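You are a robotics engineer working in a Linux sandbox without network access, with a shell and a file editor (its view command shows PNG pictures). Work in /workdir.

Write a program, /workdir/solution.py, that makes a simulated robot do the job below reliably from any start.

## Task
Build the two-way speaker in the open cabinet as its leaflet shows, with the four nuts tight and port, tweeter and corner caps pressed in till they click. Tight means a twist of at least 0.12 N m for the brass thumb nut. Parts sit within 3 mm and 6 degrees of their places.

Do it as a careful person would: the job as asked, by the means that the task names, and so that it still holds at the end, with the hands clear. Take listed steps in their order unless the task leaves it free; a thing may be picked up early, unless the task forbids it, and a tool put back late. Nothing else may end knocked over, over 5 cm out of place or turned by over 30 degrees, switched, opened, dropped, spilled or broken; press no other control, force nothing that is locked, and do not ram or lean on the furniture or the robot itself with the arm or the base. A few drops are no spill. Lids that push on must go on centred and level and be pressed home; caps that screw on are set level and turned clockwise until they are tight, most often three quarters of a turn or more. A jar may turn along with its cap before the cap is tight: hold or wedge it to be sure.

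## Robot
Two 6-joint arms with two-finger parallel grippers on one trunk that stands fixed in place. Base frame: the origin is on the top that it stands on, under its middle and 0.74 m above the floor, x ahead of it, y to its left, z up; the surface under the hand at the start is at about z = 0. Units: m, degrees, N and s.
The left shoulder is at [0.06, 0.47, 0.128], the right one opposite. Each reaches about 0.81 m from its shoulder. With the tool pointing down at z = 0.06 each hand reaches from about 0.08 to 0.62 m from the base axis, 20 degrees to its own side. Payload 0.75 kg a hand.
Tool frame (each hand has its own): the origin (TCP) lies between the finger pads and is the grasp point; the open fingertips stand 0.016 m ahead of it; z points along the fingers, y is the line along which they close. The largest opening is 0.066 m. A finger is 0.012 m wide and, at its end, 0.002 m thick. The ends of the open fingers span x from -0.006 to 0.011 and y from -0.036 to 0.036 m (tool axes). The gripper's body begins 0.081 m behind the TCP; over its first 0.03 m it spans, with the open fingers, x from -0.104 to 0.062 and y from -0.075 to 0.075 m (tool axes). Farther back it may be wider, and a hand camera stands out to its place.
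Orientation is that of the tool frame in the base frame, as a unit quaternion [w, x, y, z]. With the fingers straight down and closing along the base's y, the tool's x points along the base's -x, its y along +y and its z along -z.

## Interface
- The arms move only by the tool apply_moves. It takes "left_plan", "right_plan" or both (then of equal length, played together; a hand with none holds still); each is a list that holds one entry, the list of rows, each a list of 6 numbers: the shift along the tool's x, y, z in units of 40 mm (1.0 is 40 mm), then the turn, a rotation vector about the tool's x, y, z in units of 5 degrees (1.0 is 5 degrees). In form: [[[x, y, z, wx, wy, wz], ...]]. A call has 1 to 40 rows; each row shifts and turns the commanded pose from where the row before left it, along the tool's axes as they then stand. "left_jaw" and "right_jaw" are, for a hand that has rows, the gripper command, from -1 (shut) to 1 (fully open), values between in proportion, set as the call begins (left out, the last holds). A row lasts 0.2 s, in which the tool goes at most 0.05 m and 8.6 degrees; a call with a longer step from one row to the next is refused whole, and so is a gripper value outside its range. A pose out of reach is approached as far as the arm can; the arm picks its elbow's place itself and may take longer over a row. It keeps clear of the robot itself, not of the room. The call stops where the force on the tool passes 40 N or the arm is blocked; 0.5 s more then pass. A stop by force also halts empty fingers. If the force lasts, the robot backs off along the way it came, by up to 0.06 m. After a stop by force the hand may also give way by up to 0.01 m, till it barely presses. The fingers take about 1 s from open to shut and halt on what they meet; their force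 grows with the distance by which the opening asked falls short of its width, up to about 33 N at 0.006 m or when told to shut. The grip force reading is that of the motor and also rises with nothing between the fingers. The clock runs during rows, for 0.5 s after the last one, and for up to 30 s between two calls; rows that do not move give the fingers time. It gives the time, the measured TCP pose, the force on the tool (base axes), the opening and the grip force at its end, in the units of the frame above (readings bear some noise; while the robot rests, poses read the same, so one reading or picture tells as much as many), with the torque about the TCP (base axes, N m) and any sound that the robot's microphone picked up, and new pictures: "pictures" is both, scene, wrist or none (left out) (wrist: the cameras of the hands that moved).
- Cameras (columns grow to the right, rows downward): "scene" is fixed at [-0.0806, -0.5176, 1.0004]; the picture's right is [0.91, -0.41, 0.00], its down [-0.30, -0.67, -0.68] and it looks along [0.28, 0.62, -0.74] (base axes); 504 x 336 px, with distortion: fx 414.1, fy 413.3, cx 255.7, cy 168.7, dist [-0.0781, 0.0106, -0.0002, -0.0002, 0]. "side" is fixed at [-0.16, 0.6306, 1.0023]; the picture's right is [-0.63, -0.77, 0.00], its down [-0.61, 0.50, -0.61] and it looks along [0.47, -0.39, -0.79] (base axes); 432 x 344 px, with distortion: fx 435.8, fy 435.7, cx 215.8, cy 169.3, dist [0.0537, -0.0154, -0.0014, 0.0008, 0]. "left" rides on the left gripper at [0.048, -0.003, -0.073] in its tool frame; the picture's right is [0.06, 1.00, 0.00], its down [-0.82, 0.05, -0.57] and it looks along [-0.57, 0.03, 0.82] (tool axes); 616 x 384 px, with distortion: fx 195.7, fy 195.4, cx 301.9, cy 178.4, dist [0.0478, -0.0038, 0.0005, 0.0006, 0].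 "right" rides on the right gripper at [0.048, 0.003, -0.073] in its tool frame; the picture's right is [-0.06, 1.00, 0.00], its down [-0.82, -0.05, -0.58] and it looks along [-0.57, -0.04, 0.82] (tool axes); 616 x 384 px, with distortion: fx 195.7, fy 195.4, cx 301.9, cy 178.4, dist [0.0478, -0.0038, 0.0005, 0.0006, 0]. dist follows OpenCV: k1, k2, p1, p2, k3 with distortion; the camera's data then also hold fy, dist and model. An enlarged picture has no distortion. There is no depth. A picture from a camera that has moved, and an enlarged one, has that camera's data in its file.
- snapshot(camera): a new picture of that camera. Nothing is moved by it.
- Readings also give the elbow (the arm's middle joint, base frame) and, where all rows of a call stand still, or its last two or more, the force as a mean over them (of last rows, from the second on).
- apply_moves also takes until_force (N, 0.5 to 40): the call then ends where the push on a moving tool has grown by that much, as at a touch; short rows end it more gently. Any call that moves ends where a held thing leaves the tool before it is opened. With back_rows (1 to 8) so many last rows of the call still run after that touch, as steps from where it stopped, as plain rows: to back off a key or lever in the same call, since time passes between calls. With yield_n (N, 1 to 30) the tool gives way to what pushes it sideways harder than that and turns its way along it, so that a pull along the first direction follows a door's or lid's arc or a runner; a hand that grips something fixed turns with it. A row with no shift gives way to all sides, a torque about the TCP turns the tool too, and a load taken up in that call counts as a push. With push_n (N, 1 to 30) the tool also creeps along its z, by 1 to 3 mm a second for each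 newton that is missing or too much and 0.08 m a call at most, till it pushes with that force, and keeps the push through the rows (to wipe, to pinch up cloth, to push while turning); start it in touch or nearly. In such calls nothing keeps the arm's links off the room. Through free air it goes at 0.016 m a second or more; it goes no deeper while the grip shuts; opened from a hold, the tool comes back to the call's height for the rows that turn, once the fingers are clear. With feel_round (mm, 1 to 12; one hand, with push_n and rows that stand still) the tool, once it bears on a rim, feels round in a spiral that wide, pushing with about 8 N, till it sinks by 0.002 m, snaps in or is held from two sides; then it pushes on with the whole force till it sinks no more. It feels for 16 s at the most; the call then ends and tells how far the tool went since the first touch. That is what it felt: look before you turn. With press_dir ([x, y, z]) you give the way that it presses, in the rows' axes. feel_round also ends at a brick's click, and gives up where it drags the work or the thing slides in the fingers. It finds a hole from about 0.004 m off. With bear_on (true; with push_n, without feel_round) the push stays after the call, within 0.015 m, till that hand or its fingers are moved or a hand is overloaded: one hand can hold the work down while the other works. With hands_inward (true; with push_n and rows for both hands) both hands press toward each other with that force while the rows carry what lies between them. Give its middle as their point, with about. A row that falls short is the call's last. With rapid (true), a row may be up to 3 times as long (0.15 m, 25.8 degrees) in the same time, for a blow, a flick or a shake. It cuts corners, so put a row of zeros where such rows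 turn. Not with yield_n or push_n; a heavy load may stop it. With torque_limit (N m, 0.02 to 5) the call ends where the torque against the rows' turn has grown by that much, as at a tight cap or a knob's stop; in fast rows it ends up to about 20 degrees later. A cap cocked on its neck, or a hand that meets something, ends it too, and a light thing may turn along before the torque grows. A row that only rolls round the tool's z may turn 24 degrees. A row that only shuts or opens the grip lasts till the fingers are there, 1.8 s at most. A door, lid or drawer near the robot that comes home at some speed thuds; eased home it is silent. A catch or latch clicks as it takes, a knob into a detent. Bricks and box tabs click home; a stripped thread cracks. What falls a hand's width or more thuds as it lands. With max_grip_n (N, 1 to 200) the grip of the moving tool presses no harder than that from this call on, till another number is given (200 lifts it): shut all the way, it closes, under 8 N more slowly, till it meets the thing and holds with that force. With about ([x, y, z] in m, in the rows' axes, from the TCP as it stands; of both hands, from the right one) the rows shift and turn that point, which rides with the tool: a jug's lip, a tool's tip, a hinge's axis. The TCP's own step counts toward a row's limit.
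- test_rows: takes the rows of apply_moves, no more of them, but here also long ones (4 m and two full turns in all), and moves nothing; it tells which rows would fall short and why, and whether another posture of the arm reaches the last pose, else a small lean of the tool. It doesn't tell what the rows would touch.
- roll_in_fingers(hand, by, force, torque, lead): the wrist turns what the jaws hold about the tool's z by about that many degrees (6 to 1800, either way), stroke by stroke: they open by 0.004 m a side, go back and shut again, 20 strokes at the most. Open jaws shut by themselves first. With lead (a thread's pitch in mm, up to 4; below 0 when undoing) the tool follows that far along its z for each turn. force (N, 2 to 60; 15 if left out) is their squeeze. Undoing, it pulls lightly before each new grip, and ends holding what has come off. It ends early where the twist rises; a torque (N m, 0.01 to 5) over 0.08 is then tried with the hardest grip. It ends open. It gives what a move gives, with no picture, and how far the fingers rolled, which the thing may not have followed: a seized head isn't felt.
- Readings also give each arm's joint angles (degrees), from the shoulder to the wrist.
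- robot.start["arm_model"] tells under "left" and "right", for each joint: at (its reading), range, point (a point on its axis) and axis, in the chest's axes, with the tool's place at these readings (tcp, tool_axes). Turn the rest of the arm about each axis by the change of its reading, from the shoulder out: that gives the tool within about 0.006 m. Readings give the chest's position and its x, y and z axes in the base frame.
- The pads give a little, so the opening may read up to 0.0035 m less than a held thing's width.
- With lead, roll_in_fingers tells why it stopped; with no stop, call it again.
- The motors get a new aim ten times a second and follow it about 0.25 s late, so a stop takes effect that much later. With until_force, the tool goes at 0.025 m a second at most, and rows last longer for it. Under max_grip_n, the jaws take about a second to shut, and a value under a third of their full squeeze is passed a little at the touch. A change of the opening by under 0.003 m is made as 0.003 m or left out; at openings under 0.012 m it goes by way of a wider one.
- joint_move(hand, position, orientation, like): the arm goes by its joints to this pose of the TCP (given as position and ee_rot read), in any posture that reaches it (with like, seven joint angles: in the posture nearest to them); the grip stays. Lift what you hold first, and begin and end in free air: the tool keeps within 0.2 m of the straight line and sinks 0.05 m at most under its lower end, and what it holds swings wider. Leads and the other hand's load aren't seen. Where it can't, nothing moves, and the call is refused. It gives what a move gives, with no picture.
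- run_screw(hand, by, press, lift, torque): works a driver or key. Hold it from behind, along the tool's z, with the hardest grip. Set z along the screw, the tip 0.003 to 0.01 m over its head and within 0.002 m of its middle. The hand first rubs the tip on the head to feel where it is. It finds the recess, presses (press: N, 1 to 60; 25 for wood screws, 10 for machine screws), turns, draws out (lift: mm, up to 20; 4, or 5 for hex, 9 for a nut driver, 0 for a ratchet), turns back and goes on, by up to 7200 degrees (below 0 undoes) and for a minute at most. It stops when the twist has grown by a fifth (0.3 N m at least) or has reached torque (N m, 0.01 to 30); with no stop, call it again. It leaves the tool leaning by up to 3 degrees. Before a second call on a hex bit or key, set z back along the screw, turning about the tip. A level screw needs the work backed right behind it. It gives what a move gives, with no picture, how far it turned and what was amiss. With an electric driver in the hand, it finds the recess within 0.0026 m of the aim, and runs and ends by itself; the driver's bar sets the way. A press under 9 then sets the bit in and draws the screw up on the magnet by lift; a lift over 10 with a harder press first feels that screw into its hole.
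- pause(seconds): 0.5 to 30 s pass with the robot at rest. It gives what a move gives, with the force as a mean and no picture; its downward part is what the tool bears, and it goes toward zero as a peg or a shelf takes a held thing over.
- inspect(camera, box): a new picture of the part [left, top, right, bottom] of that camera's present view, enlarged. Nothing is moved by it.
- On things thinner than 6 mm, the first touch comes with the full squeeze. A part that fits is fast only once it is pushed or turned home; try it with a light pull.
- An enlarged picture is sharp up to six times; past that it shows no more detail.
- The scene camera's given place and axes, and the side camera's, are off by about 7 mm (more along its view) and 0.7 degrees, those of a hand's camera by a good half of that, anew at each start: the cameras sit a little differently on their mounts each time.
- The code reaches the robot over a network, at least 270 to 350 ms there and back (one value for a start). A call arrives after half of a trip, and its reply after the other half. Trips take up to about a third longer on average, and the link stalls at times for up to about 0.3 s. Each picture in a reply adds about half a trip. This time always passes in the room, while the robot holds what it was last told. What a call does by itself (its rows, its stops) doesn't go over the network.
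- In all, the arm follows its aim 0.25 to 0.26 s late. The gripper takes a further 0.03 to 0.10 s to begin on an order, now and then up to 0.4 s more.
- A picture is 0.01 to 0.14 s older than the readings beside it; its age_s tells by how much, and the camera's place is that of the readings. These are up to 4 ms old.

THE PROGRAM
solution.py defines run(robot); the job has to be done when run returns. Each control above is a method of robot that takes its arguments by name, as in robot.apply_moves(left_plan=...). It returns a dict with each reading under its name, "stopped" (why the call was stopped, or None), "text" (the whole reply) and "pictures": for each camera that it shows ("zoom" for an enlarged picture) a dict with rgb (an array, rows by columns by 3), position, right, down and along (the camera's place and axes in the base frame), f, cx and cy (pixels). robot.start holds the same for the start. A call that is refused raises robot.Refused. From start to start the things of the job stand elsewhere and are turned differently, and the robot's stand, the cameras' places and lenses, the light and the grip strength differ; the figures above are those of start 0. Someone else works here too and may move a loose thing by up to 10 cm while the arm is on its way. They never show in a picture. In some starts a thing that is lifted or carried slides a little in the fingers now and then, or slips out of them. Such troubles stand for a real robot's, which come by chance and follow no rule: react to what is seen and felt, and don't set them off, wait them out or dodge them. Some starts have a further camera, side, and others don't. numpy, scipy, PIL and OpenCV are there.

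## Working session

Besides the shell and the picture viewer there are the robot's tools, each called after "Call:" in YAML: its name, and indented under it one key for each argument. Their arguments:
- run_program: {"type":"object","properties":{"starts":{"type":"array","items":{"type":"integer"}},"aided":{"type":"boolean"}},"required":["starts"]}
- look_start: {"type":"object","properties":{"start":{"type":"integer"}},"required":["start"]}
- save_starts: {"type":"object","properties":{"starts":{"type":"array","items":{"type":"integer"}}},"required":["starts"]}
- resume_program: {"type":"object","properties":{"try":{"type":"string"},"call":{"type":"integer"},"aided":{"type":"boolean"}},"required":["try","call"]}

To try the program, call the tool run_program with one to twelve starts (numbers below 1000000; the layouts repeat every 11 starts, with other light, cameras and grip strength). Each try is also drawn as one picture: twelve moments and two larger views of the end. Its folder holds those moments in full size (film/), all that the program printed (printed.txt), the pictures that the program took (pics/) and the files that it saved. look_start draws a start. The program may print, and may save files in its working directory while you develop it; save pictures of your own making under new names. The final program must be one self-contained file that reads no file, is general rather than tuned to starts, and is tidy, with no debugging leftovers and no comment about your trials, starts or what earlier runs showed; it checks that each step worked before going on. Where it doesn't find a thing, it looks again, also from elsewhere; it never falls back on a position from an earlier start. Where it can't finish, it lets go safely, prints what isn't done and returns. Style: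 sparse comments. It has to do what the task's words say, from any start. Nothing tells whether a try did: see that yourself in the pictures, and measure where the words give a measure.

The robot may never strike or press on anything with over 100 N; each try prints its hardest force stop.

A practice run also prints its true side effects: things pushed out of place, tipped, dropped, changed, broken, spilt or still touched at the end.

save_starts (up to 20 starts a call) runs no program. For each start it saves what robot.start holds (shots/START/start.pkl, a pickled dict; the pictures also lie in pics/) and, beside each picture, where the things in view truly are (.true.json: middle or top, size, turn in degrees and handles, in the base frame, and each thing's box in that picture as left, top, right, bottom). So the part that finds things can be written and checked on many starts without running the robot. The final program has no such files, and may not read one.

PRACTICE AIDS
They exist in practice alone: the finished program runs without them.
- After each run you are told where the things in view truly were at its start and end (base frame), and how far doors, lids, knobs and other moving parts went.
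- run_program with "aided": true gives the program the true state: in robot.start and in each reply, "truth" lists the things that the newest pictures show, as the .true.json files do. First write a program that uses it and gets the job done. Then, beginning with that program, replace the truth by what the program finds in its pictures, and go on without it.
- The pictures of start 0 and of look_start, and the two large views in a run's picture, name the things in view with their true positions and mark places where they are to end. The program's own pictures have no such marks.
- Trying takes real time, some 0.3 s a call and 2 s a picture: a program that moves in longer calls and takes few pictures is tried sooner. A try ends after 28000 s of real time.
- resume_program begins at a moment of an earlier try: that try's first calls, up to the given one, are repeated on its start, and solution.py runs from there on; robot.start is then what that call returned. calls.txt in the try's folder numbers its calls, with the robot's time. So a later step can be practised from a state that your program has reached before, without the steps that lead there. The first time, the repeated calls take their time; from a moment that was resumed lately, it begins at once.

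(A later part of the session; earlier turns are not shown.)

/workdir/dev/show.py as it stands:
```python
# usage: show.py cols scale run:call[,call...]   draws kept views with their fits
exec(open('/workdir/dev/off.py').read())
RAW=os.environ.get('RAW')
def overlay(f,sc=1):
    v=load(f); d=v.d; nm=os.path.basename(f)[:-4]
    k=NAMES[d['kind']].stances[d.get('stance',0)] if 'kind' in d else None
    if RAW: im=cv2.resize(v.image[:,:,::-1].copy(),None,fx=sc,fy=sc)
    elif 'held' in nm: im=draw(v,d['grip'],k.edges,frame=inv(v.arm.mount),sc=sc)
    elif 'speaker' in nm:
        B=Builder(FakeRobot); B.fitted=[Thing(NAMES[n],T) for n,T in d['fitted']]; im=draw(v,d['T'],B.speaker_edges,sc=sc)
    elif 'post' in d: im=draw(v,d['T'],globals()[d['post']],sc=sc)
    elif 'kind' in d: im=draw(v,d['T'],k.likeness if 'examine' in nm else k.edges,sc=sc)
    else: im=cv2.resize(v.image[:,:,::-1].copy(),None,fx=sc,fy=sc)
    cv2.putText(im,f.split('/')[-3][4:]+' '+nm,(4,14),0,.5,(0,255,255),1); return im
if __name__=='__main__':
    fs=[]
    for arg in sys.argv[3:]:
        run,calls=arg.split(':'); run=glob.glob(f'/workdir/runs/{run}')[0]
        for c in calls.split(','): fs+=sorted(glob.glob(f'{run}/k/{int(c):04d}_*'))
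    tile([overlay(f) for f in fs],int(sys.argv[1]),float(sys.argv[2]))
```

```bash
cd /workdir && cat src/p6_hands.py
```

```text
# ---------------------------------------------------------------- taking and putting down

PAD = 3.
HOVER = 32.
PITCHES = (0, -12, 12, -24, 24, -33, 33, -40, 40, -46, 46, -52)
SKEWS = (0, -12, 12, -24, 24)
SWINGS = (0, -10, 10, -22, 22, -36, 36)
BOXES = (BLOCK, BRACE)


def pad_point(kind):
    """The point between the fingertips that goes to the part's hold. A nut has to be on the wrist's axis."""
    return np.array([0 if kind is NUT else PAD, 0, TIP])


def open_width(kind):
    return min(kind.width + (14 if kind.part is BLOCK else 10), FULL_OPENING)


def depth(kind):
    """How far the fingertips go down beside the part."""
    return kind.height - kind.hold[2, 3] if kind is not BAFFLE else 7


def hover(kind):
    return max(HOVER, depth(kind) + 12)


def backed(T, by):
    return shifted(T, -by * T[:3, 2])


def pillars(shape, height, places):
    return [Thing(Kind("pillar", shape, height), flat(*at)) for at in places]


WALLS = (pillars((4.5, 110), 80, [(-65.5, 0), (65.5, 0)]) + pillars((70, 4.5), 80, [(0, -105.5), (0, 105.5)]) +
         pillars((5, 14), 80, [(-57, 12), (57, 12)]) + pillars((9, 9), 80, PINS))


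class Grasp:
    """A way to take a part: the turn about its upright, a skew of the fingers, and their lean forward and sideways."""

    def __init__(self, arm, spin, skew=0., pitch=0., cant=0.):
        self.arm, self.spin, self.skew, self.pitch, self.cant = arm, spin, skew, pitch, cant
        self.cost, self.room = 0., 0.

    def tool(self, kind, T):
        spin, sideways = flat(0, 0, 0, self.spin), abs(np.sin(self.cant))
        hold = kind.hold @ spin if kind.period > np.pi else spin @ kind.hold
        hold = T @ hold @ pose(-UP * sideways * kind.width / 2)
        R = hold[:3, :3] @ downward(self.skew, self.pitch) @ turn(0, self.cant)
        dip = max(np.sin(self.pitch) * (pad_point(kind)[0] - edge) for edge in (-1.8, 8.2))
        dip += sideways * open_width(kind) / 2
        floor = T[2, 3] + .5 if perched(T) else 0
        return pose(hold[:3, 3] + max(floor + 1.2 + dip - hold[2, 3], 0) * UP - R @ pad_point(kind), R)

    def grip(self, kind, T):
        """How the part will sit in the hand once the fingers have shut and turned its flat faces square to them."""
        tool, pad = self.arm.tool, pad_point(kind)
        if kind.part in BOXES and (self.skew or self.cant):
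            tool = pose(app(tool, pad), Grasp(self.arm, self.spin, 0, self.pitch).tool(kind, T)[:3, :3]) @ pose(-pad)
        grip = inv(tool) @ T @ flat(0, 0, 0, self.spin * (kind.period <= np.pi))
        return shifted(grip, [0, -app(grip, kind.hold[:3, 3])[1], 0])


class Hands(Scout):
    def strain(self, arm, poses):
        """How awkward these poses are for the arm; infinite if it can't take one of them."""
        if not all(arm.reaches(T, 2 * DEG) for T in poses):
            return np.inf
        q = arm.joints(poses[0])
        return abs(q[5]) + abs(q[3]) + 4 * max(50 * DEG - q[2], 0) + 4 * max(25 * DEG - q[4], 0)

    def neighbours(self, thing):
        """What the hand has to keep off when it takes this part."""
        others = [other for other in self.things if other is not thing]
        if not self.aboard(thing.T):
            return others
        posts = pillars(3., 97, PINS) + (pillars(3., 108, STUDS) if self.has(BAFFLE) else WALLS)
        posts += pillars(10., 103, [WOOFER_HOLE] * self.has(WOOFER))
        around = [Thing(other.kind, self.cabinet.T @ other.T)
                  for other in posts + self.fitted if other.kind is not BAFFLE]
        return others[1:] + [other for other in around if other.distance(app(thing.T, 2 * UP)) > 0]

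    def hand_room(self, T, opening, things):
        points = hand_points(opening, np.clip((np.pi - tilt_of(T)) / DEG * 2 - 48, 0, 26))
        swept = np.array([app(backed(T, by), points) for by in (0, 12, HOVER)])
        near = [thing for thing in things if thing.distance(T[:3, 3]) < 230]
        body = swept[0, points[:, 2] < -30]
        return min(self.room(swept, near).min(), self.room(body, self.rests).min(), body[:, 2].min())

    def clutter(self, view):
        """Where an overview shows neither bare bench nor a part of the kit, with a margin."""
        mask = (abs(shades(view.blurred(1.6)) - view.arm.table)[..., 1:] > (.08, .13)).any(-1).astype(np.uint8)
        for thing in self.things + self.traces:
            pixels = view.project(app(inv(view.eye), thing.corners(margin=5)))
            cv2.fillConvexPoly(mask, cv2.convexHull(np.clip(pixels, -9999, 9999).astype(np.int32)), 0)
        return cv2.dilate(cv2.erode(mask, np.ones((3, 3))), np.ones((17, 17)))

    def best_grasp(self, thing, grasps):
        kind, others, view = thing.kind, self.neighbours(thing), thing.view
        clutter = None if view is None or kind is BAFFLE else self.clutter(view)
        for grasp in grasps:
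            T = grasp.tool(kind, thing.T)
            grasp.cost = self.strain(grasp.arm, [T, shifted(T, 7 * UP), backed(T, hover(kind))])
            if grasp.cost == np.inf:
                continue
            widths = [open_width(kind)] + [kind.width] * self.aboard(thing.T)
            grasp.room = min(self.hand_room(T, width, others) for width in widths)
            grasp.cost += 1.2 * max(7 - grasp.room, 0) + (abs(grasp.pitch) / 8 + abs(grasp.cant) / 5) / DEG
            grasp.cost += abs(grasp.skew) / (6 if kind.part in BOXES else 60) / DEG
            grasp.cost += 5 * sum(norm(rotvec(R.T @ T[:3, :3])) < .5 for R in thing.failed)
            if clutter is not None:
                fingers = app(T, hand_points(open_width(kind)))
                X = app(inv(view.eye), fingers[fingers[:, 2] < OTHER_KIT.height])
                x, y = view.project(X[view.shows(X)]).astype(int).T
                grasp.cost += .35 * clutter[y, x].sum()
        return min((grasp for grasp in grasps if grasp.cost < np.inf), key=lambda grasp: grasp.cost, default=None)

    def useful_grasp(self, thing, room):
        """A grasp with which the left hand can take the part to its seat or, if it has fallen over, tip it up."""
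        kind, ways = thing.kind, self.seat_ways
        if kind.righted:
            tip = tilt_of(kind.body @ inv(kind.righted.body))
            ways = [(spin, tip / 2 - 7 * DEG) for spin in kind.turns()]
            ways += [(np.pi, -tip / 2 - 7 * DEG)] * (kind.period > np.pi)
        grasp = self.best_grasp(thing, [Grasp(self.left, spin, 0, pitch) for spin, pitch in ways])
        return grasp if grasp and grasp.room > room and len(thing.failed) < 2 else None

    def any_grasp(self, thing):
        kind = thing.kind
        boxy = kind.part in BOXES
        skews = SKEWS if boxy else range(-90, 90, 15) if kind in (BOARD, WOOFER) else (0,)
        for cants in ((0,), SKEWS):
            grasp = self.best_grasp(thing, [Grasp(arm, spin, skew * DEG, pitch * DEG, cant * DEG)
                                            for arm in (self.left, self.right) for spin in kind.spins()
                                            for skew in skews for pitch in PITCHES for cant in cants])
            if not boxy or grasp and grasp.room > 1:
                break
        if grasp is None or grasp.room < (-1 if self.aboard(thing.T) and not self.has(BAFFLE) else -6):
            raise Trouble(f"the {kind.name} is out of reach")
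        return grasp

    def take(self, thing, grasp):
        """Picks a part up. Says whether the hand holds it."""
        arm, kind = grasp.arm, thing.kind
        self.use(arm)
        self.travel(arm, backed(grasp.tool(kind, thing.T), hover(kind)), opening=open_width(kind))
        before = thing.T
        if not self.sight(arm, thing):
            self.things.remove(thing)
            self.search(kind.part, thing.T[:3, 3])
            return False
        if norm(thing.T[:2, 3] - before[:2, 3]) > 5:
            return False
        T = grasp.tool(kind, thing.T)
        arm.line(backed(T, depth(kind) + 6), 8, rest=1)
        miss = arm.settle(T, pad_point(kind), 1., min(depth(kind) + 1, 6), 3)
        high = (app(arm.tool, pad_point(kind)) - app(T, pad_point(kind)))[2]
        log('take', kind.name, arm.side, 'spin', grasp.spin / DEG, 'pitch', grasp.pitch / DEG, 'skew', grasp.skew / DEG, 'cant', grasp.cant / DEG, 'room', grasp.room, 'miss', miss, 'high', high)
        if miss > 3.5 or not -4 < high < 2.5:
            thing.failed.append(T[:3, :3])
            arm.line(backed(T, hover(kind)))
            return False
        arm.grip = grasp.grip(kind, thing.T)
        thing.T = thing.T @ flat(0, 0, 0, grasp.spin * (kind.period <= np.pi))
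        arm.jaws(0)
        log('shut', arm.opening, arm.reply[arm.side + '_finger_force'])
        if self.grips(arm, kind):
            arm.held = thing
            self.things.remove(thing)
            arm.line(shifted(arm.tool, 7 * UP), 4)
            self.edge_away(arm)
            arm.line(self.raised(arm, arm.tool, arm.tool[2, 3] + 22), 10, rest=1)
            if self.grips(arm, kind) and (self.sight_held(arm, 2.) or grasp.cant):
                return True
            arm.line(shifted(T, UP), 6)
            self.things.append(thing)
            arm.held = None
        thing.failed.append(T[:3, :3])
        thing.examined = False
        arm.jaws(open_width(kind))
        arm.line(backed(T, hover(kind)))
        return False

    def edge_away(self, arm):
        """Moves a part that has just left the ground away from a fixture on which it would catch going up."""
        if self.room(arm.held.corners(arm.tool @ arm.grip), []).min() < 3:
            goals = [shifted(arm.tool, length * turn(2, angle * DEG)[:, 0] + 2 * UP)
                     for length in (0, 8, 16, 24) for angle in range(0, 360, 30)]
            arm.line(max(goals, key=lambda T: arm.reaches(T) * 99 + min(self.clearance(arm, [T]), 5)), 5)

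    def grips(self, arm, kind):
        return -(12 if kind.part is BLOCK else 5) < arm.opening - kind.width < 2.5

    def sight_held(self, arm, doubt=1.):
        """Measures how the part sits in the fingers. It may have slid, or swung about the line between them."""
        thing, frames = arm.held, [inv(arm.mount)]
        model = plain(thing.kind.edges)
        view = self.look(arm, thing.corners(arm.tool @ arm.grip, 2 * doubt), 1)
        spread = np.array([.8, .8, .5, .025, .025, .012 if thing.kind.period else .001]) * doubt
        found = fit([view], model, arm.grip, spread, 1.5 * doubt, frames)
        if found.share < .7:
            pivot = np.array([PAD, 0, TIP - depth(thing.kind) / 3])
            grips = [pose(pivot, turn(1, angle * DEG)) @ pose(-pivot) @ arm.grip for angle in SWINGS]
            view = self.look(arm, np.vstack([thing.corners(arm.tool @ grip, 4) for grip in grips[:5]]), 1)
            spread = np.maximum(spread, [3, 3, 3, .05, .05, 0])
            other = max((locate([view], model, grip, spread, 2, frames) for grip in grips), key=merit)
            found = other if other.share > found.share + .1 and other.count > max(found.count, 15) else found
        keep('held', view, grip=found.T, guess=arm.grip, kind=thing.kind.name, stance=thing.kind.part.stances.index(thing.kind))
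        log('held', thing.kind.name, found.share, found.count, gap(arm.grip, found.T)[:3], gap(arm.grip, found.T)[3:] / DEG)
        if found.share > .5:
            arm.grip = found.T
        return found.share > .5

    def check_held(self, arm):
        if not (self.grips(arm, arm.held.kind) and self.sight_held(arm)):
            raise Setback(f"the {arm.held.kind.name} is not where it was in the fingers")

    def let_go(self, arm, opening):
        arm.jaws(opening)
        arm.held = None

    def free_place(self, arm):
        """A place for the held part from which the left hand can take it as it needs to."""
        thing, kind = arm.held, arm.held.kind
        grid = lattice((110, -90), (500, 530 - np.max(kind.shape)), 20).reshape(-1, 3)
        foot = np.array([(x, y, 4) for scale in (1, .5) for x, y in outline(np.multiply(kind.shape, scale), count=24)])
        away = norm(grid - thing.T[:3, 3])
        far = np.maximum(norm(grid[:, :2] - self.left.shoulder[:2]) - 460, 0) / 25 + away / 300
        far += np.maximum(norm(grid[:, :2] - arm.shoulder[:2]) - 560, 0) / 25 + 6 * (away < 60) * bool(thing.failed)
        unfit = thing.failed or self.aboard(thing.T) or kind.part in self.upset and kind.part.stances[1:]
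        places = [] if unfit else [(0, thing.T)]
        for yaw in np.arange(0, 360, 30) * DEG:
            room = self.room(grid[:, None] + app(flat(0, 0, 0, yaw), foot), self.things + self.rests).min(1)
            cost = far + np.maximum(35 - np.minimum(room, self.cabinet.distance(grid + 4 * UP) - 70), 0) / 3
            places += [(cost[k], flat(*grid[k, :2], 0, yaw)) for k in np.flatnonzero(room > 6)]
        best, weighed = (np.inf, None), 0
        for cost, T in sorted(places, key=lambda place: place[0])[:3000]:
            tool = T @ inv(arm.grip)
            if cost < best[0]:
                cost += self.strain(arm, [tool, shifted(tool, 25 * UP)])
            if cost < best[0]:
                cost += 2 * max(8 - self.hand_room(tool, open_width(kind), self.things), 0)
            if cost < best[0]:
                extra = self.regrasp_cost(kind, T)
                weighed += extra < 100
                best = min(best, (cost + extra, T), key=lambda place: place[0])
            if kind.righted and weighed > 50:
                break
        if best[1] is None:
            raise Trouble("there is no free place on the bench")
        return best[1]

    def regrasp_cost(self, kind, T):
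        """How hard it is to take a part up from there. One that lies on its side may roll a little first."""
        grasp = self.useful_grasp(Thing(kind, T), 4)
        if not grasp or not kind.righted:
            return 0 if grasp else 100
        rolled = [self.useful_grasp(Thing(kind, T @ flat(0, 9 * side, 0, .1 * side)), 2.5) for side in (-1, 1)]
        return grasp.cost + max(14 - grasp.room, 0) / 2 + 8 * rolled.count(None)

    def set_down(self, arm):
        thing, T = arm.held, self.free_place(arm)
        self.travel(arm, shifted(T, 22 * UP) @ inv(arm.grip))
        self.sight_held(arm)
        if arm.opening < 3:
            raise Setback(f"the {thing.kind.name} is gone from the fingers")
        arm.line(shifted(T, 4 * UP) @ inv(arm.grip), 6)
        arm.line(shifted(T, -.7 * UP) @ inv(arm.grip), 1.5)
        rest = arm.tool @ arm.grip
        log('set down', thing.kind.name, rest[:3, 3])
        self.let_go(arm, max(open_width(thing.kind), arm.opening + 11))
        self.things.append(Thing(thing.kind, pose((*rest[:2, 3], T[2, 3]), T[:3, :3])))
        arm.line(backed(arm.tool, hover(thing.kind)), 10)

    def recover(self):
        """Empties the hands after a setback, and looks for what has fallen."""
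        for arm in (self.left, self.right):
            thing = arm.held
            arm.jaws(0 if thing else arm.opening)
            if thing and arm.opening > 3:
                self.set_down(arm)
            elif thing:
                arm.held = None
                self.search(thing.kind.part, arm.tool[:3, 3])

    def fetch(self, kind):
        """Gets a part of this kind into the left hand, held in one of the ways that reach its seat."""
        for attempt in range(18):
            if not self.loose(kind):
                self.search(kind)
            thing = min(self.loose(kind),
                        key=lambda thing: (not self.aboard(thing.T), norm(thing.T[:3, 3] - self.left.shoulder)))
            if kind in self.upset and kind.stances[1:] and not (thing.examined or self.examine(thing)):
                self.search(kind, thing.T[:3, 3])
                continue
            useful = self.useful_grasp(thing, 2.5)
            grasp = useful or self.any_grasp(thing)
            arm, stance = grasp.arm, thing.kind
            if not self.take(thing, grasp):
                continue
            square = arm is self.left and not (grasp.skew or grasp.cant)
            if not stance.righted and square and (grasp.spin, grasp.pitch) in self.seat_ways:
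                return
            if useful:
                arm.grip = arm.grip @ stance.body @ inv(stance.righted.body)
                arm.held = Thing(stance.righted, thing.T)
            self.set_down(arm)
        raise Trouble(f"the {kind.name} could not be picked up")
```

```bash
cd /workdir && python3 dev/show.py 3 1.0 041_start100:108,118,122,159,175,236,241,252,300 && echo ok
```

```text
ok
```

View /tmp/m.png

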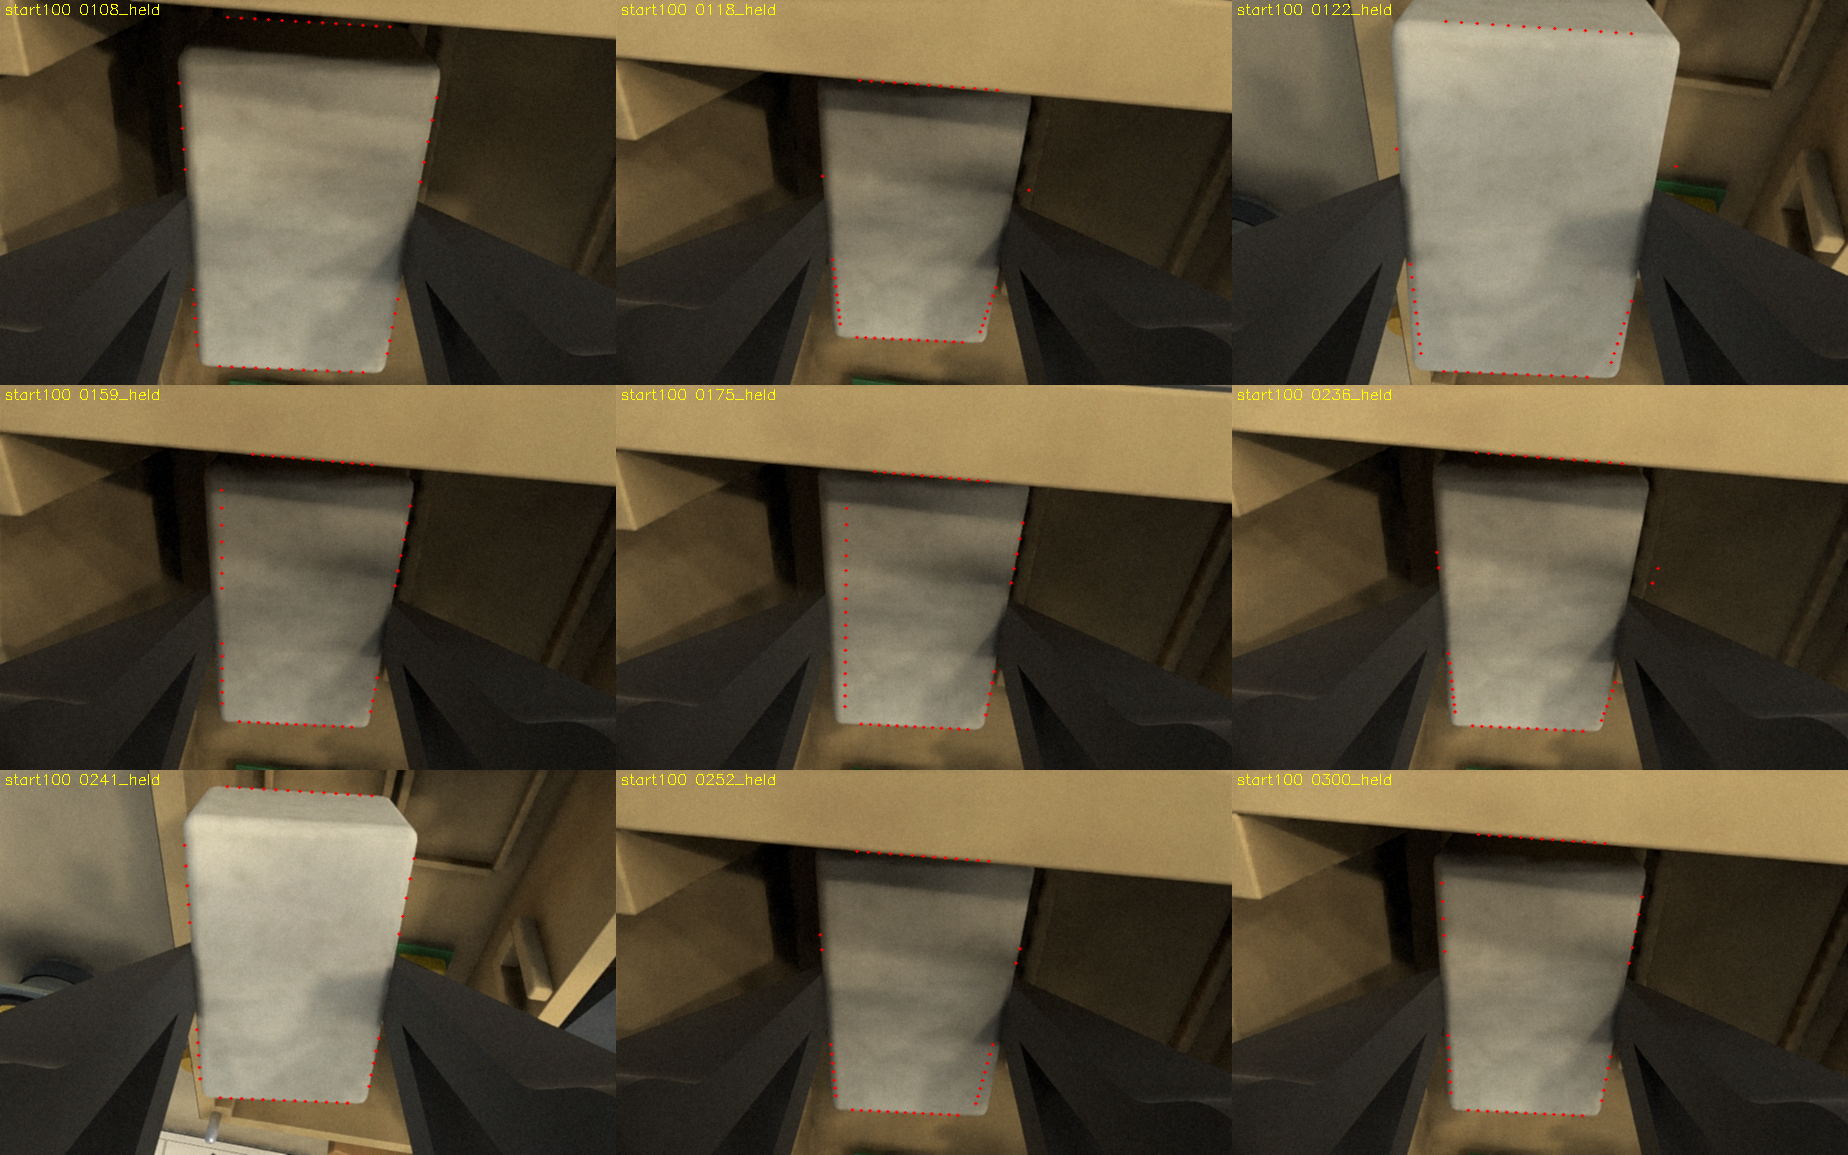

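```bash
cd /workdir && cat src/p2_view.py && grep -n "def block_edges" -A22 src/p3_parts.py && cat dev/show.py dev/off.py
```

```text
# ---------------------------------------------------------------- pictures and edge fitting

class View:
    """A picture and where it was taken from."""

    def __init__(self, picture, arm=None):
        self.image = picture["rgb"]
        self.size = np.array(self.image.shape[1::-1])
        self.f = np.array([picture["f"], picture.get("fy", picture["f"])])
        self.centre = np.array([picture["cx"], picture["cy"]], float)
        self.k = np.array(picture.get("dist", np.zeros(5)), float)
        self.stated = camera_pose(picture)
        self.arm, self.blurs, self.screens = arm, {}, []
        if arm:
            self.opening = arm.opening

    @property
    def q(self):
        return self.arm.angles(self.stated @ inv(self.arm.stated_mount))

    @property
    def tool(self):
        return self.arm.place(self.q)

    @property
    def eye(self):
        return self.tool @ self.arm.mount if self.arm else self.stated

    def blurred(self, sigma):
        sigma = 2 ** max(round(np.log2(sigma / .8)), 0) * .8
        if sigma not in self.blurs:
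            self.blurs[sigma] = cv2.GaussianBlur(self.image.astype(np.float32), (0, 0), sigma)
        return self.blurs[sigma]

    def sample(self, pixels, sigma):
        grid = pixels.astype(np.float32).reshape(-1, pixels.shape[-2], 2)
        colours = cv2.remap(self.blurred(sigma), grid, None, cv2.INTER_LINEAR, borderMode=cv2.BORDER_REPLICATE)
        return colours.reshape(pixels.shape[:-1] + (3,))

    def project(self, X):
        z = np.maximum(X[..., 2], 1.)
        x, y = X[..., 0] / z, X[..., 1] / z
        if self.k.any():
            k, r = self.k, np.minimum(x * x + y * y, 6)
            gain = 1 + k[0] * r + k[1] * r * r
            x, y = (x * gain + 2 * k[2] * x * y + k[3] * (r + 2 * x * x),
                    y * gain + k[2] * (r + 2 * y * y) + 2 * k[3] * x * y)
        return np.stack([x, y], -1) * self.f + self.centre

    def hide(self, points):
        """Notes that something with these corners stands in the way."""
        self.screens.append(app(inv(self.eye), points))

    def shows(self, X, past_fingers=True):
        """Which points, given in the camera's frame, are in the picture and behind neither fingers nor screens."""
        pixels = self.project(X)
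        seen = (X[..., 2] > 20) & (pixels > 2).all(-1) & (pixels < self.size - 3).all(-1)
        outlines = list(self.screens)
        if self.arm and past_fingers:
            outlines += [app(inv(self.arm.mount), finger_outline(self.opening, side)) for side in (-1, 1)]
        slope = X[..., :2] / np.maximum(X[..., 2:], 1.)
        for corners in outlines:
            hull = cv2.convexHull((corners[:, :2] / corners[:, 2:]).astype(np.float32))[:, 0]
            sides = unit(np.roll(hull, -1, 0) - hull)
            normals = np.c_[sides[:, 1], -sides[:, 0]]
            seen &= (slope @ normals.T - (hull * normals).sum(1)).max(-1) > (.012 if self.arm else .002)
        return seen


def finger_outline(opening, side):
    points = np.array([[8.2, 0, 16], [8.2, 1.6, 16], [-1.8, 0, 16], [-30, 6, -58], [15.6, 18, -21],
                       [15.6, 250, -21], [-30, 250, -58], [15, 6, -58]])
    return (points + [0, opening / 2, 0]) * [1, side, 1]


def image_frame(view, T, edges):
    """Pixels of edge points, the normals that point to their inner side, and the tangents."""
    X = app(T, edges[:, :3])
    pixels = view.project(X)
    tangents = unit(view.project(X + .1 * edges[:, 3:6] @ T[:3, :3].T) - pixels)
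    normals = np.c_[-tangents[:, 1], tangents[:, 0]]
    inward = view.project(X + .1 * edges[:, 6:9] @ T[:3, :3].T) - pixels
    return pixels, normals * np.where((normals * inward).sum(1) < 0, -1, 1)[:, None], tangents


def contrast(change, edges):
    """Colour change across edges: along each edge's own colour direction, or in any direction if it has none."""
    wanted = edges[:, None, 9:12]
    return np.where(wanted.any(-1), (change * wanted).sum(-1), norm(change) / 1.7)


def visible_edges(view, T, model):
    edges = model(inv(T)[:3, 3])
    return edges[view.shows(app(T, edges[:, :3]), getattr(model, "past_fingers", True))]


def find_edges(view, T, edges, reach):
    """The best edge within reach pixels of each point, and whether there is one."""
    pixels, normals, tangents = image_frame(view, T, edges)
    step = max(1., reach / 8)
    count = int(np.ceil(reach / step)) + 2
    offsets = np.arange(-count, count + 1) * step
    scan = pixels[:, None] + offsets[:, None] * normals[:, None]
    profile = sum(view.sample(scan + k * step * tangents[:, None], .8 * step) for k in (-1.5, 0, 1.5)) / 3
    strength = contrast(profile[:, 2:] - profile[:, :-2], edges)
    middle = strength[:, 1:-1]
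    peaks = (middle >= strength[:, 2:]) & (middle >= strength[:, :-2]) & (middle > 2.5)
    score = np.sqrt(np.clip(middle, 0, 40)) * peaks * np.exp(-.8 * (offsets[2:-2] / reach) ** 2)
    rows, best = np.arange(len(edges)), score.argmax(1) + 1
    a, b, c = strength[rows, best - 1], strength[rows, best], strength[rows, best + 1]
    found = offsets[best + 1] + step * np.clip(.5 * (a - c) / np.minimum(a - 2 * b + c, -1e-6), -1, 1)
    return pixels + found[:, None] * normals, normals, score.max(1) > 0


class Fit:
    """A pose, the share of the model's edges that were found there (rough: or close by), and how firmly they fix it."""

    def __init__(self, T, share=0., count=0, information=None, rough=0.):
        self.T, self.share, self.count, self.information, self.rough = T, share, count, information, rough


def merit(found):
    return found.count * (2.5 - 1.5 / found.share) if found.count else -999


def fit(views, model, guess, spread, reach=3., frames=None, start=None):
    """Lays a model's edges onto the pictures. spread is how far the pose may stray from the guess, per axis."""
    frames = frames or [inv(view.eye) for view in views]
    T, prior = guess if start is None else start, np.diag(1 / np.asarray(spread, float) ** 2)
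    for width in (reach, reach / 2, reach / 4, 0, 0):
        matches, total = [], 0
        for view, frame in zip(views, frames):
            edges = visible_edges(view, frame @ T, model)
            if len(edges) < 4:
                continue
            scale = view.f[0] / np.median(app(frame @ T, edges[:, :3])[:, 2])
            span = max(width * scale, .45 * scale, 2.)
            found, normals, good = find_edges(view, frame @ T, edges, span)
            matches.append((view, frame, edges[good, :3], found[good], normals[good], span, max(.7, .25 * scale)))
            total += len(edges)
        if sum(len(match[2]) for match in matches) < 8:
            return Fit(T)
        for _ in range(3):
            information, pull, inliers, near = np.zeros((6, 6)), np.zeros(6), 0, 0
            for view, frame, points, found, normals, span, slack in matches:
                C = frame @ T
                X = app(C, points)
                pixels = view.project(X)
                miss = ((found - pixels) * normals).sum(1)
                slope = np.stack([((view.project(X + .1 * C[:3, k]) - pixels) * normals).sum(1) * 10
                                  for k in range(3)], 1)
                J = np.c_[slope, np.cross(points, slope)]
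                weight = 1 / (1 + (miss / max(slack * .6, span / 5)) ** 2) / slack ** 2
                information += J.T @ (J * weight[:, None])
                pull += J.T @ (miss * weight)
                inliers += int((abs(miss) < slack).sum())
                near += int((abs(miss) < 2.2 * slack).sum())
            T = nudged(T, np.linalg.solve(information + prior, pull - prior @ gap(guess, T)))
    return Fit(T, inliers / total, inliers, information, near / total)


def hunt(view, model, guess, spread, frame=None, keep=3, draws=700):
    """A random search for poses whose edges show in the picture. Returns the few best ones."""
    frame = inv(view.eye) if frame is None else frame
    edges = visible_edges(view, frame @ guess, model)
    if len(edges) < 8:
        return [guess]
    edges = edges[::len(edges) // 110 + 1]
    scale = view.f[0] / np.median(app(frame @ guess, edges[:, :3])[:, 2])
    stray = max(max(spread[:2]), spread[5] * norm(edges[:, :2]).mean() * (spread[5] > 0))
    random, steps, C = np.random.default_rng(0), np.zeros((1, 6)), frame @ guess
    for shrink in (1, .4, .2, .1):
        blur = float(np.clip(stray * shrink * scale / 5, 1, 2.5 * scale + 1))
        noise = random.normal(size=(draws * (2 if shrink == 1 else 1), 6)) * spread * shrink
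        steps = np.r_[steps, steps[random.integers(len(steps), size=len(noise))] + noise]
        turns = (C[:3, :3] @ Rotation.from_rotvec(steps[:, 3:]).as_matrix()).astype(np.float32)
        X = (turns @ edges[:, :3].T).transpose(2, 0, 1) + app(C, steps[:, :3])
        pixels = view.project(X)
        tangents = unit(view.project(X + .1 * (turns @ edges[:, 3:6].T).transpose(2, 0, 1)) - pixels)
        inward = view.project(X + .1 * (turns @ edges[:, 6:9].T).transpose(2, 0, 1)) - pixels
        across = unit(inward - tangents * (inward * tangents).sum(-1, keepdims=True)) * 1.2 * blur
        change = view.sample(pixels + across, blur) - view.sample(pixels - across, blur)
        score = np.tanh(contrast(change, edges) / 14).mean(0) - .01 * ((steps / spread) ** 2).sum(1) / 2
        steps = steps[np.argsort(-score)[:20]]
    poses = []
    for T in (nudged(guess, step) for step in steps):
        if all(norm(app(T, edges[:, :3]) - app(other, edges[:, :3])).max() > 1.5 for other in poses):
            poses.append(T)
    return poses[:keep]


def locate(views, model, guess, spread, reach=2., frames=None):
    spread = np.asarray(spread, float)
    starts = [guess] + hunt(views[0], model, guess, spread, frames and frames[0])
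    return max((fit(views, model, guess, spread, reach, frames, T) for T in starts), key=lambda found: found.share)
```

```bash
cd /workdir && cat src/p5_scout.py
```

```text
# ---------------------------------------------------------------- keeping track of the parts

SURVEY = {"right": [(90, -90), (260, -90), (430, -90), (600, -90)],
          "left": [(80, 190), (230, 160), (380, 160), (520, 180), (490, 450), (340, 450), (190, 450)]}


def perched(T):
    """Whether a loose part lies on top of the speaker."""
    return bool(T[2, 3] > 50)


def lying_spread(kind, T, doubt):
    """How far a loose part may be from a guess. The baffle can lie tipped on its rest, and anything on the speaker."""
    if kind is BAFFLE:
        return doubt * np.array([1, 1, .5, .008, .008, .01])
    rise, tip = (doubt / 3, .02 * doubt) if T[2, 3] > 5 else (.5, .002)
    return np.array([doubt, doubt, rise, tip, tip, .025 * doubt if kind.period else .001])


class Scout(Bench):
    def loose(self, kind):
        return [thing for thing in self.things if thing.kind.part is kind]

    def missing(self, kind):
        held = [arm.held for arm in (self.left, self.right) if arm.held]
        return kind.count - sum(thing.kind.part is kind for thing in self.things + self.fitted + held)

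    def outside(self, point):
        """How far a point lies outside the cabinet, as seen from above."""
        return self.cabinet.distance(np.r_[point[:2], 40])

    def aboard(self, T):
        """Whether a part lies in or on the speaker rather than on the bench."""
        return bool(perched(T) or self.outside(T[:3, 3]) < -8)

    def appearance(self, model, T):
        """A part's model for where it lies: on the speaker against any colour, in the cabinet partly behind walls."""
        local = inv(self.cabinet.T) @ T

        def walled(eye):
            edges = model(eye)
            return edges[covered(app(local, edges[:, :3]), app(local, eye), (57, 97), 80)]
        return model if not self.aboard(T) else plain(model) if perched(T) or self.has(BAFFLE) else walled

    def find_cabinet(self):
        cameras = [name for name in ("scene", "side") if name in self.robot.start["pictures"]]
        for needed in (.6, .25):
            views = [View(self.robot.snapshot(camera=name)["pictures"][name]) for name in cameras]
            found = [spot for view in views for spot in spots(view, table_shade([view]), CABINET, most=1)]
            score, T = max(found, key=lambda spot: spot[0], default=(0, None))
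            if score > needed:
                self.cabinet.T = T
                return
            for arm in (self.left, self.right):
                self.travel(arm, pose((330, 600 * arm.sign, 280), downward(0)))
        raise Trouble("the cabinet was not found")

    def overview(self, arm, target, heading=0., lean=(0, 0)):
        T = self.vantage(arm, np.r_[target[:2], 0], 370, heading, lean)
        if T is None:
            return []
        self.use(arm)
        self.travel(arm, T, **({} if arm.held else {"opening": FULL_OPENING}))
        view = View(self.robot.inspect(camera=arm.side, box=[162, 0, 442, 175])["pictures"]["zoom"], arm)
        keep('s', view)
        return [view]

    def survey(self, lean=(0, 0), earlier=()):
        views = list(earlier)
        for arm in (self.right, self.left):
            own = [view for target in SURVEY[arm.side] for view in self.overview(arm, target, 0, lean)]
            if arm.table is None:
                arm.table = table_shade(own)
            views += own
        back = [(550, y, 0) for y in range(0, 500, 50)]
        self.leaflet.find([view for view in views if view.shows(app(inv(view.eye), back)).any()])
        self.things = [self.cabinet]
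        for kind in KIT:
            self.identify(kind, views)
        self.rests += [Thing(BAFFLE, levelled(thing.T)) for thing in self.loose(BAFFLE)]
        return views

    def vacant(self, T):
        return not self.leaflet.covers(T[:3, 3]) and all(
            thing.distance(np.r_[T[:2, 3], thing.T[2, 3] + 3]) > 1 + 5 * (thing.height < 15) for thing in self.things)

    def in_sight(self, view, T):
        point, eye = app(inv(self.cabinet.T), [T[:3, 3], view.eye[:3, 3]])
        return not any(covered(point[None], eye, CABINET.shape, z)[0] for z in (45, FRONT))

    def identify(self, kind, views):
        """Adds the missing parts of a kind that these pictures show."""
        wanted = self.missing(kind)
        if wanted <= 0:
            return
        lift = 12 if kind is BAFFLE else 0
        hits = [(score, shifted(T, UP * lift), view) for view in views for score, T in spots(view, view.arm.table, kind)
                if score > (.3 if kind is BAFFLE else .45) and self.vacant(T)]
        places = []
        for score, T, view in sorted(hits, key=lambda hit: -hit[0]):
            place = next((p for p in places if norm(p[0][1][:2, 3] - T[:2, 3]) < np.min(kind.shape) + 8), None)
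            if place is None:
                places.append([(score, T, view)])
            else:
                place.append((score, T, view))
        verdicts = []
        for place in places[:wanted + 6]:
            fits = []
            for score, T, view in place[:3]:
                found = locate([view], kind.edges, T, lying_spread(kind, T, 8 if lift else 3), 4 if lift else 2)
                fits.append((found.share, found.T, view))
                if found.share > .75:
                    break
            share, T, view = max(fits, key=lambda entry: entry[0])
            if share > (.3 if place[0][0] > .85 else .5):
                verdicts.append((2 * place[0][0] + share, Thing(kind, T, view)))
            if sum(score > 2.6 for score, _ in verdicts) >= wanted:
                break
        verdicts.sort(key=lambda verdict: -verdict[0])
        log('identify', kind.name, [(round(float(m), 2), t.T[:2, 3].round(0)) for m, t in verdicts])
        self.things += [thing for _, thing in verdicts[:wanted]]
        self.traces += [Thing(kind, thing.T) for _, thing in verdicts[:wanted]]

    def identify_fallen(self, kind, views):
        """Adds a part that these pictures show lying in another way than upright."""
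        hits = [(score, Thing(stance, T, view)) for stance in kind.stances[1:] if stance in PATTERNS for view in views
                for score, T in spots(view, view.arm.table, stance)
                if score > .4 and self.vacant(T) and self.in_sight(view, T)]
        log('fallen', kind.name, [(round(float(m), 2), kind.stances.index(t.kind), t.T[:2, 3].round(0)) for m, t in hits])
        self.examine_hits(hits)

    def identify_inside(self, kind, views):
        """Adds a part that these pictures show lying in the open cabinet, or across it."""
        if kind is BAFFLE or self.has(BAFFLE):
            return
        corners, hits = self.cabinet.corners()[:, :2], []
        taken = [app(self.cabinet.T, thing.T[:3, 3]) for thing in self.fitted if thing.kind is kind]
        for view, stance, lift in product(views, filter(PATTERNS.get, kind.stances), (11, 21, 38, 58, 79)):
            for _, T in spots(view, view.arm.table, stance, (corners.min(0), corners.max(0)), lift, 3):
                found = locate([view], stance.edges, T, lying_spread(stance, T, 7))
                at = found.T[:3, 3]
                if found.share > .5 and self.outside(at) < -18 and all(norm(at - other) > 22 for other in taken):
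                    hits.append((merit(found), Thing(stance, found.T)))
        log('inside', kind.name, [(round(float(m)), kind.stances.index(t.kind), gap(self.cabinet.T, t.T)[:3].round(0), round(tilt_of(t.T) / DEG)) for m, t in sorted(hits, key=lambda h: -h[0])[:6]])
        self.examine_hits(hits)

    def examine_hits(self, hits):
        """Adds the first of the likeliest few things that is really there."""
        tried = []
        for _, thing in sorted(hits, key=lambda hit: -hit[0]):
            if len(tried) < 3 and all(norm(thing.T[:3, 3] - place) > 15 for place in tried):
                tried.append(thing.T[:3, 3])
                self.things.append(thing)
                if self.examine(thing):
                    return

    def perches(self, near):
        """Where something dropped near this point may lie on the speaker: on its front, or in the woofer's cone."""
        places = [flat(x, y, FRONT) for x, y, _ in lattice((-63, -99), (64, 100), 18).reshape(-1, 3)]
        if self.has(WOOFER):
            places = [shifted(T, UP * 4 * (abs(T[:2, 3] - WOOFER_HOLE).max() < 47)) for T in places
                      if norm(T[:2, 3] - WOOFER_HOLE) > 33]
            places += [flat(*WOOFER_HOLE, 85.5, angle * DEG) @ pose((21, 0, 0), turn(1, -32 * DEG))
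                       for angle in range(0, 360, 30)]
        return sorted((self.cabinet.T @ T for T in places), key=lambda T: norm(T[:2, 3] - near[:2]))[:40]

    def identify_perched(self, kind, near):
        """Adds a part that has fallen onto the speaker."""
        arm, places = self.left, self.perches(near)
        middle = np.mean(places, 0)[:3, 3]
        bearing = arm.bearing(middle)
        stand = self.vantage(arm, middle, 190 + kind.height, bearing, .3 * turn(2, bearing)[:2, 0])
        if stand is None:
            return
        self.use(arm)
        self.travel(arm, stand, opening=FULL_OPENING)
        view = self.look(arm, np.vstack([Thing(kind, T).corners() for T in places]), 1)
        taken = [Thing(thing.kind, self.cabinet.T @ thing.T) for thing in self.fitted if not thing.kind.period]
        best = 0, None
        for T in places:
            for stance in kind.stances:
                score, _, found = self.fit_stance(view, stance, T)
                free = all(thing.distance(found.T[:3, 3] + 5 * UP) > 3 for thing in taken)
                if score > best[0] and free and abs(gap(T, found.T)[2]) < 4.5:
                    best = score, Thing(stance, found.T)
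                    log('perched', kind.name, kind.stances.index(stance), score, found.share, gap(self.cabinet.T, found.T) * [1, 1, 1, 57, 57, 57])
        keep('perch', view, T=best[1].T if best[1] else T, kind=kind.name, stance=kind.stances.index(best[1].kind) if best[1] else 0, cab=self.cabinet.T, near=near, fitted=[(t.kind.name, t.T) for t in self.fitted])
        if best[1]:
            self.things.append(best[1])
            self.examine(best[1])

    def search(self, kind, near=None):
        """Looks for a part that is missing: near where it was, then all over the bench."""
        self.upset.add(kind)
        known = len(self.loose(kind))
        for lean in ((0, 0), (.35, 0), (-.3, .3), (0, -.4)) if near is not None else ():
            views = self.overview(self.left if near[1] > 40 else self.right, near, 0, lean)
            for step in (self.identify, self.identify_fallen, self.identify_inside):
                step(kind, views)
                if len(self.loose(kind)) > known:
                    return
            if not any(lean) and self.has(BAFFLE) and self.outside(near) < 40:
                self.identify_perched(kind, near)
                if len(self.loose(kind)) > known:
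                    return
        for lean in ((0, 0), (.3, .25), (-.25, -.3)):
            views = self.survey(lean)
            for step in (self.identify_fallen, self.identify_inside):
                if self.missing(kind):
                    step(kind, views)
            if self.loose(kind):
                return
        raise Trouble(f"no {kind.name} was found")

    def examine(self, thing):
        """Finds out from close by how a part lies. Says whether it is there, and forgets it if it isn't."""
        part, middle = thing.kind.part, app(thing.T, UP * thing.height / 2)
        size = np.hypot(np.max(part.shape), part.height / 2)
        ground = thing.T if self.aboard(thing.T) else flat(*middle[:2])
        lean, needed = (.25, .68) if self.aboard(thing.T) and not self.has(BAFFLE) else (.4, .55)
        stands = [(arm, self.vantage(arm, middle, 130 + 2 * size, arm.bearing(middle) + turned,
                                     lean * turn(2, arm.bearing(middle) + aside)[:2, 0]))
                  for turned, aside in ((0, 0), (1, 1), (-1, -1)) for arm in
                  ((self.left, self.right) if middle[1] > 0 else (self.right, self.left))]
        best = Fit(ground), part
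        for arm, T in [stand for stand in stands if stand[1] is not None][:3]:
            self.use(arm)
            self.travel(arm, T, opening=FULL_OPENING)
            view = self.look(arm, middle + (1.2 * size + 8) * np.r_[np.eye(3), -np.eye(3)], 1)
            verdicts = sorted((self.fit_stance(view, stance, ground) for stance in part.stances), key=lambda v: -v[0])
            _, stance, found = verdicts[0]
            keep('examine', view, T=found.T, kind=part.name, stance=part.stances.index(stance), middle=middle)
            log('examine', part.name, [(part.stances.index(s), round(m), round(f.share, 2)) for m, s, f in verdicts], found.T[:2, 3])
            if found.share > best[0].share:
                best = found, stance
            if found.share > .7:
                break
        found, stance = best
        if found.share < needed:
            self.things.remove(thing)
            return False
        thing.kind, thing.height, thing.T, thing.examined = stance, stance.height, found.T, True
        return True

    def fit_stance(self, view, stance, ground):
        """How well a way of lying explains the picture: edges that are found count for it, the others against it."""
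        spread = lying_spread(stance, ground, 5) * [1, 1, 1, 1, 1, 1.6]
        yaws = np.arange(0, stance.period, min(np.pi / 6, 14 / np.max(stance.shape))) if stance.period else [0]
        guesses = [ground @ flat(0, 0, 0, yaw) for yaw in yaws]
        found = max((locate([view], self.appearance(stance.likeness, T), T, spread) for T in guesses), key=merit)
        return merit(found), stance, found

    def sight(self, arm, thing, doubt=4.):
        """Takes a close look at a loose part. Says whether it is still there."""
        view = self.look(arm, thing.corners(margin=2 * doubt), 1)
        model = self.appearance(thing.kind.edges, thing.T)
        found = locate([view], model, thing.T, lying_spread(thing.kind, thing.T, doubt))
        keep('sight', view, T=found.T, kind=thing.kind.name, stance=thing.kind.part.stances.index(thing.kind))
        log('sight', thing.kind.name, found.share, found.count, gap(thing.T, found.T)[:3])
        if found.share > .55:
            thing.T = found.T
        return found.share > .55

    # The speaker is followed by the edges of the cabinet or, once that is shut, of its front.

    def has(self, kind):
        return any(thing.kind is kind for thing in self.fitted)

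    def speaker_edges(self, eye):
        if self.has(BAFFLE):
            front = [thing for thing in self.fitted if thing.kind in (TWEETER, PORT, WOOFER)]
            edges = [rim((70., 110.), FRONT, -YELLOWER - .3 * LIGHTER, count=160, trim=4)]
            edges[0][facing(edges[0], eye), 9:12] = ANY
            edges += [rim(radius, FRONT, ANY, at, count) for kind, radius, at, count in
                      ((WOOFER, 40., WOOFER_HOLE, 48), (TWEETER, 17.5, TWEETER_HOLE, 24), (PORT, 16.4, PORT_HOLE, 24))
                      if not self.has(kind)]
            edges = np.vstack(edges + [moved(plain(thing.kind.edges), thing.T)(eye) for thing in front])
            edges = edges[edges[:, 2] > FRONT - 1]
            blockers = [thing for thing in self.fitted if thing.kind in (NUT, WASHER, CAP)]
        else:
            edges, blockers = cabinet_edges(eye), self.fitted
        for thing in blockers:
            local, top = inv(thing.T), 2 if thing.kind is BOARD else thing.kind.height
            edges = edges[~covered(app(local, edges[:, :3]), app(local, eye), np.add(thing.kind.shape, 3.), top)]
            if thing.kind is BLOCK:
                edges = edges[thing.distance(edges[:, :3]) > 6]
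        foot = rim((70., 110.), 0, -LIGHTER, count=80, trim=4)
        return np.vstack([edges, foot[facing(foot, eye) & (norm(eye[:2]) > 250)]])

    def comb(self, view, guess, stray, free=2e-4):
        """Searches a picture for the speaker, up to stray mm from the guess."""
        step = min(stray, 17)
        spread = [step, step, 200 * free, free, free, .008 * step]
        shifts = lattice([-stray + step] * 2, [stray] * 2, 2 * step).reshape(-1, 3)
        return max((locate([view], self.speaker_edges, shifted(guess, shift), spread, 3) for shift in shifts),
                   key=lambda found: found.count)

    def sight_speaker(self, arm, stray=0):
        """Says whether the hand's camera finds the speaker where it was thought to be."""
        view, guess = self.look(arm), levelled(self.cabinet.T)
        if arm.held:
            view.hide(arm.held.corners(view.tool @ arm.grip, 1))
        found = fit([view], self.speaker_edges, guess, [2.5, 2.5, .04, 2e-4, 2e-4, .015], 2.5)
        if found.share < .7:
            found = self.comb(view, guess, stray or 7)
        keep('speaker', view, T=found.T, fitted=[(t.kind.name, t.T) for t in self.fitted])
        log('speaker', found.share, found.rough, found.count, gap(guess, found.T)[:3], gap(guess, found.T)[3:] / DEG)
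        if found.rough > (.55 if self.has(BAFFLE) and not stray else .7) and found.count > (40 if stray else 24):
            self.cabinet.T = found.T
            return True
        return False

    # The fixed camera is too far off to tell where the speaker is, but it tells well how far it has moved.

    def watch(self, stray, free=2e-4):
        arm, error = self.left, np.eye(4) if self.scene_error is None else self.scene_error
        guess = error @ levelled(self.cabinet.T)
        view = self.look(None, self.cabinet.corners(guess, stray + 12), 1)
        view.hide(app(error @ arm.tool, hand_points(arm.opening)))
        if arm.held:
            view.hide(arm.held.corners(error @ arm.tool @ arm.grip))
        found = self.comb(view, guess, stray, free)
        keep('speaker', view, T=found.T, fitted=[(t.kind.name, t.T) for t in self.fitted])
        log('watch', stray, found.share, found.rough, found.count, gap(guess, found.T)[:3], gap(guess, found.T)[3:] / DEG)
        return found.T if found.rough > .68 and found.count > 40 else None

    def mark_speaker(self):
        seen = self.watch(51, .015) if self.scene_error is None else self.watch(3)
        if seen is not None:
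            self.scene_error = seen @ inv(levelled(self.cabinet.T))

    def follow_speaker(self):
        """Says whether the fixed camera finds the speaker."""
        for stray in (5, 119) if self.scene_error is not None else ():
            seen = self.watch(stray)
            if seen is not None:
                self.cabinet.T = levelled(inv(self.scene_error) @ seen)
                return True
        return False

    def find_speaker(self):
        """Looks for the speaker from high up, with the hand whose view is free."""
        self.follow_speaker()
        arm = self.right if self.left.held and self.left.held.kind in (BAFFLE, WOOFER) else self.left
        for turned, lean in ((0, (0, 0)), (0, (.3, .3)), (-1, (-.3, 0))):
            top = app(self.cabinet.T, (0, 0, 80))
            T = self.vantage(arm, top, 270, arm.bearing(top) + turned, lean)
            if T is None:
                continue
            self.use(arm)
            self.travel(arm, T)
            if self.sight_speaker(arm, 119):
                return self.use(self.left)
        raise Trouble("the cabinet was lost from sight")
```

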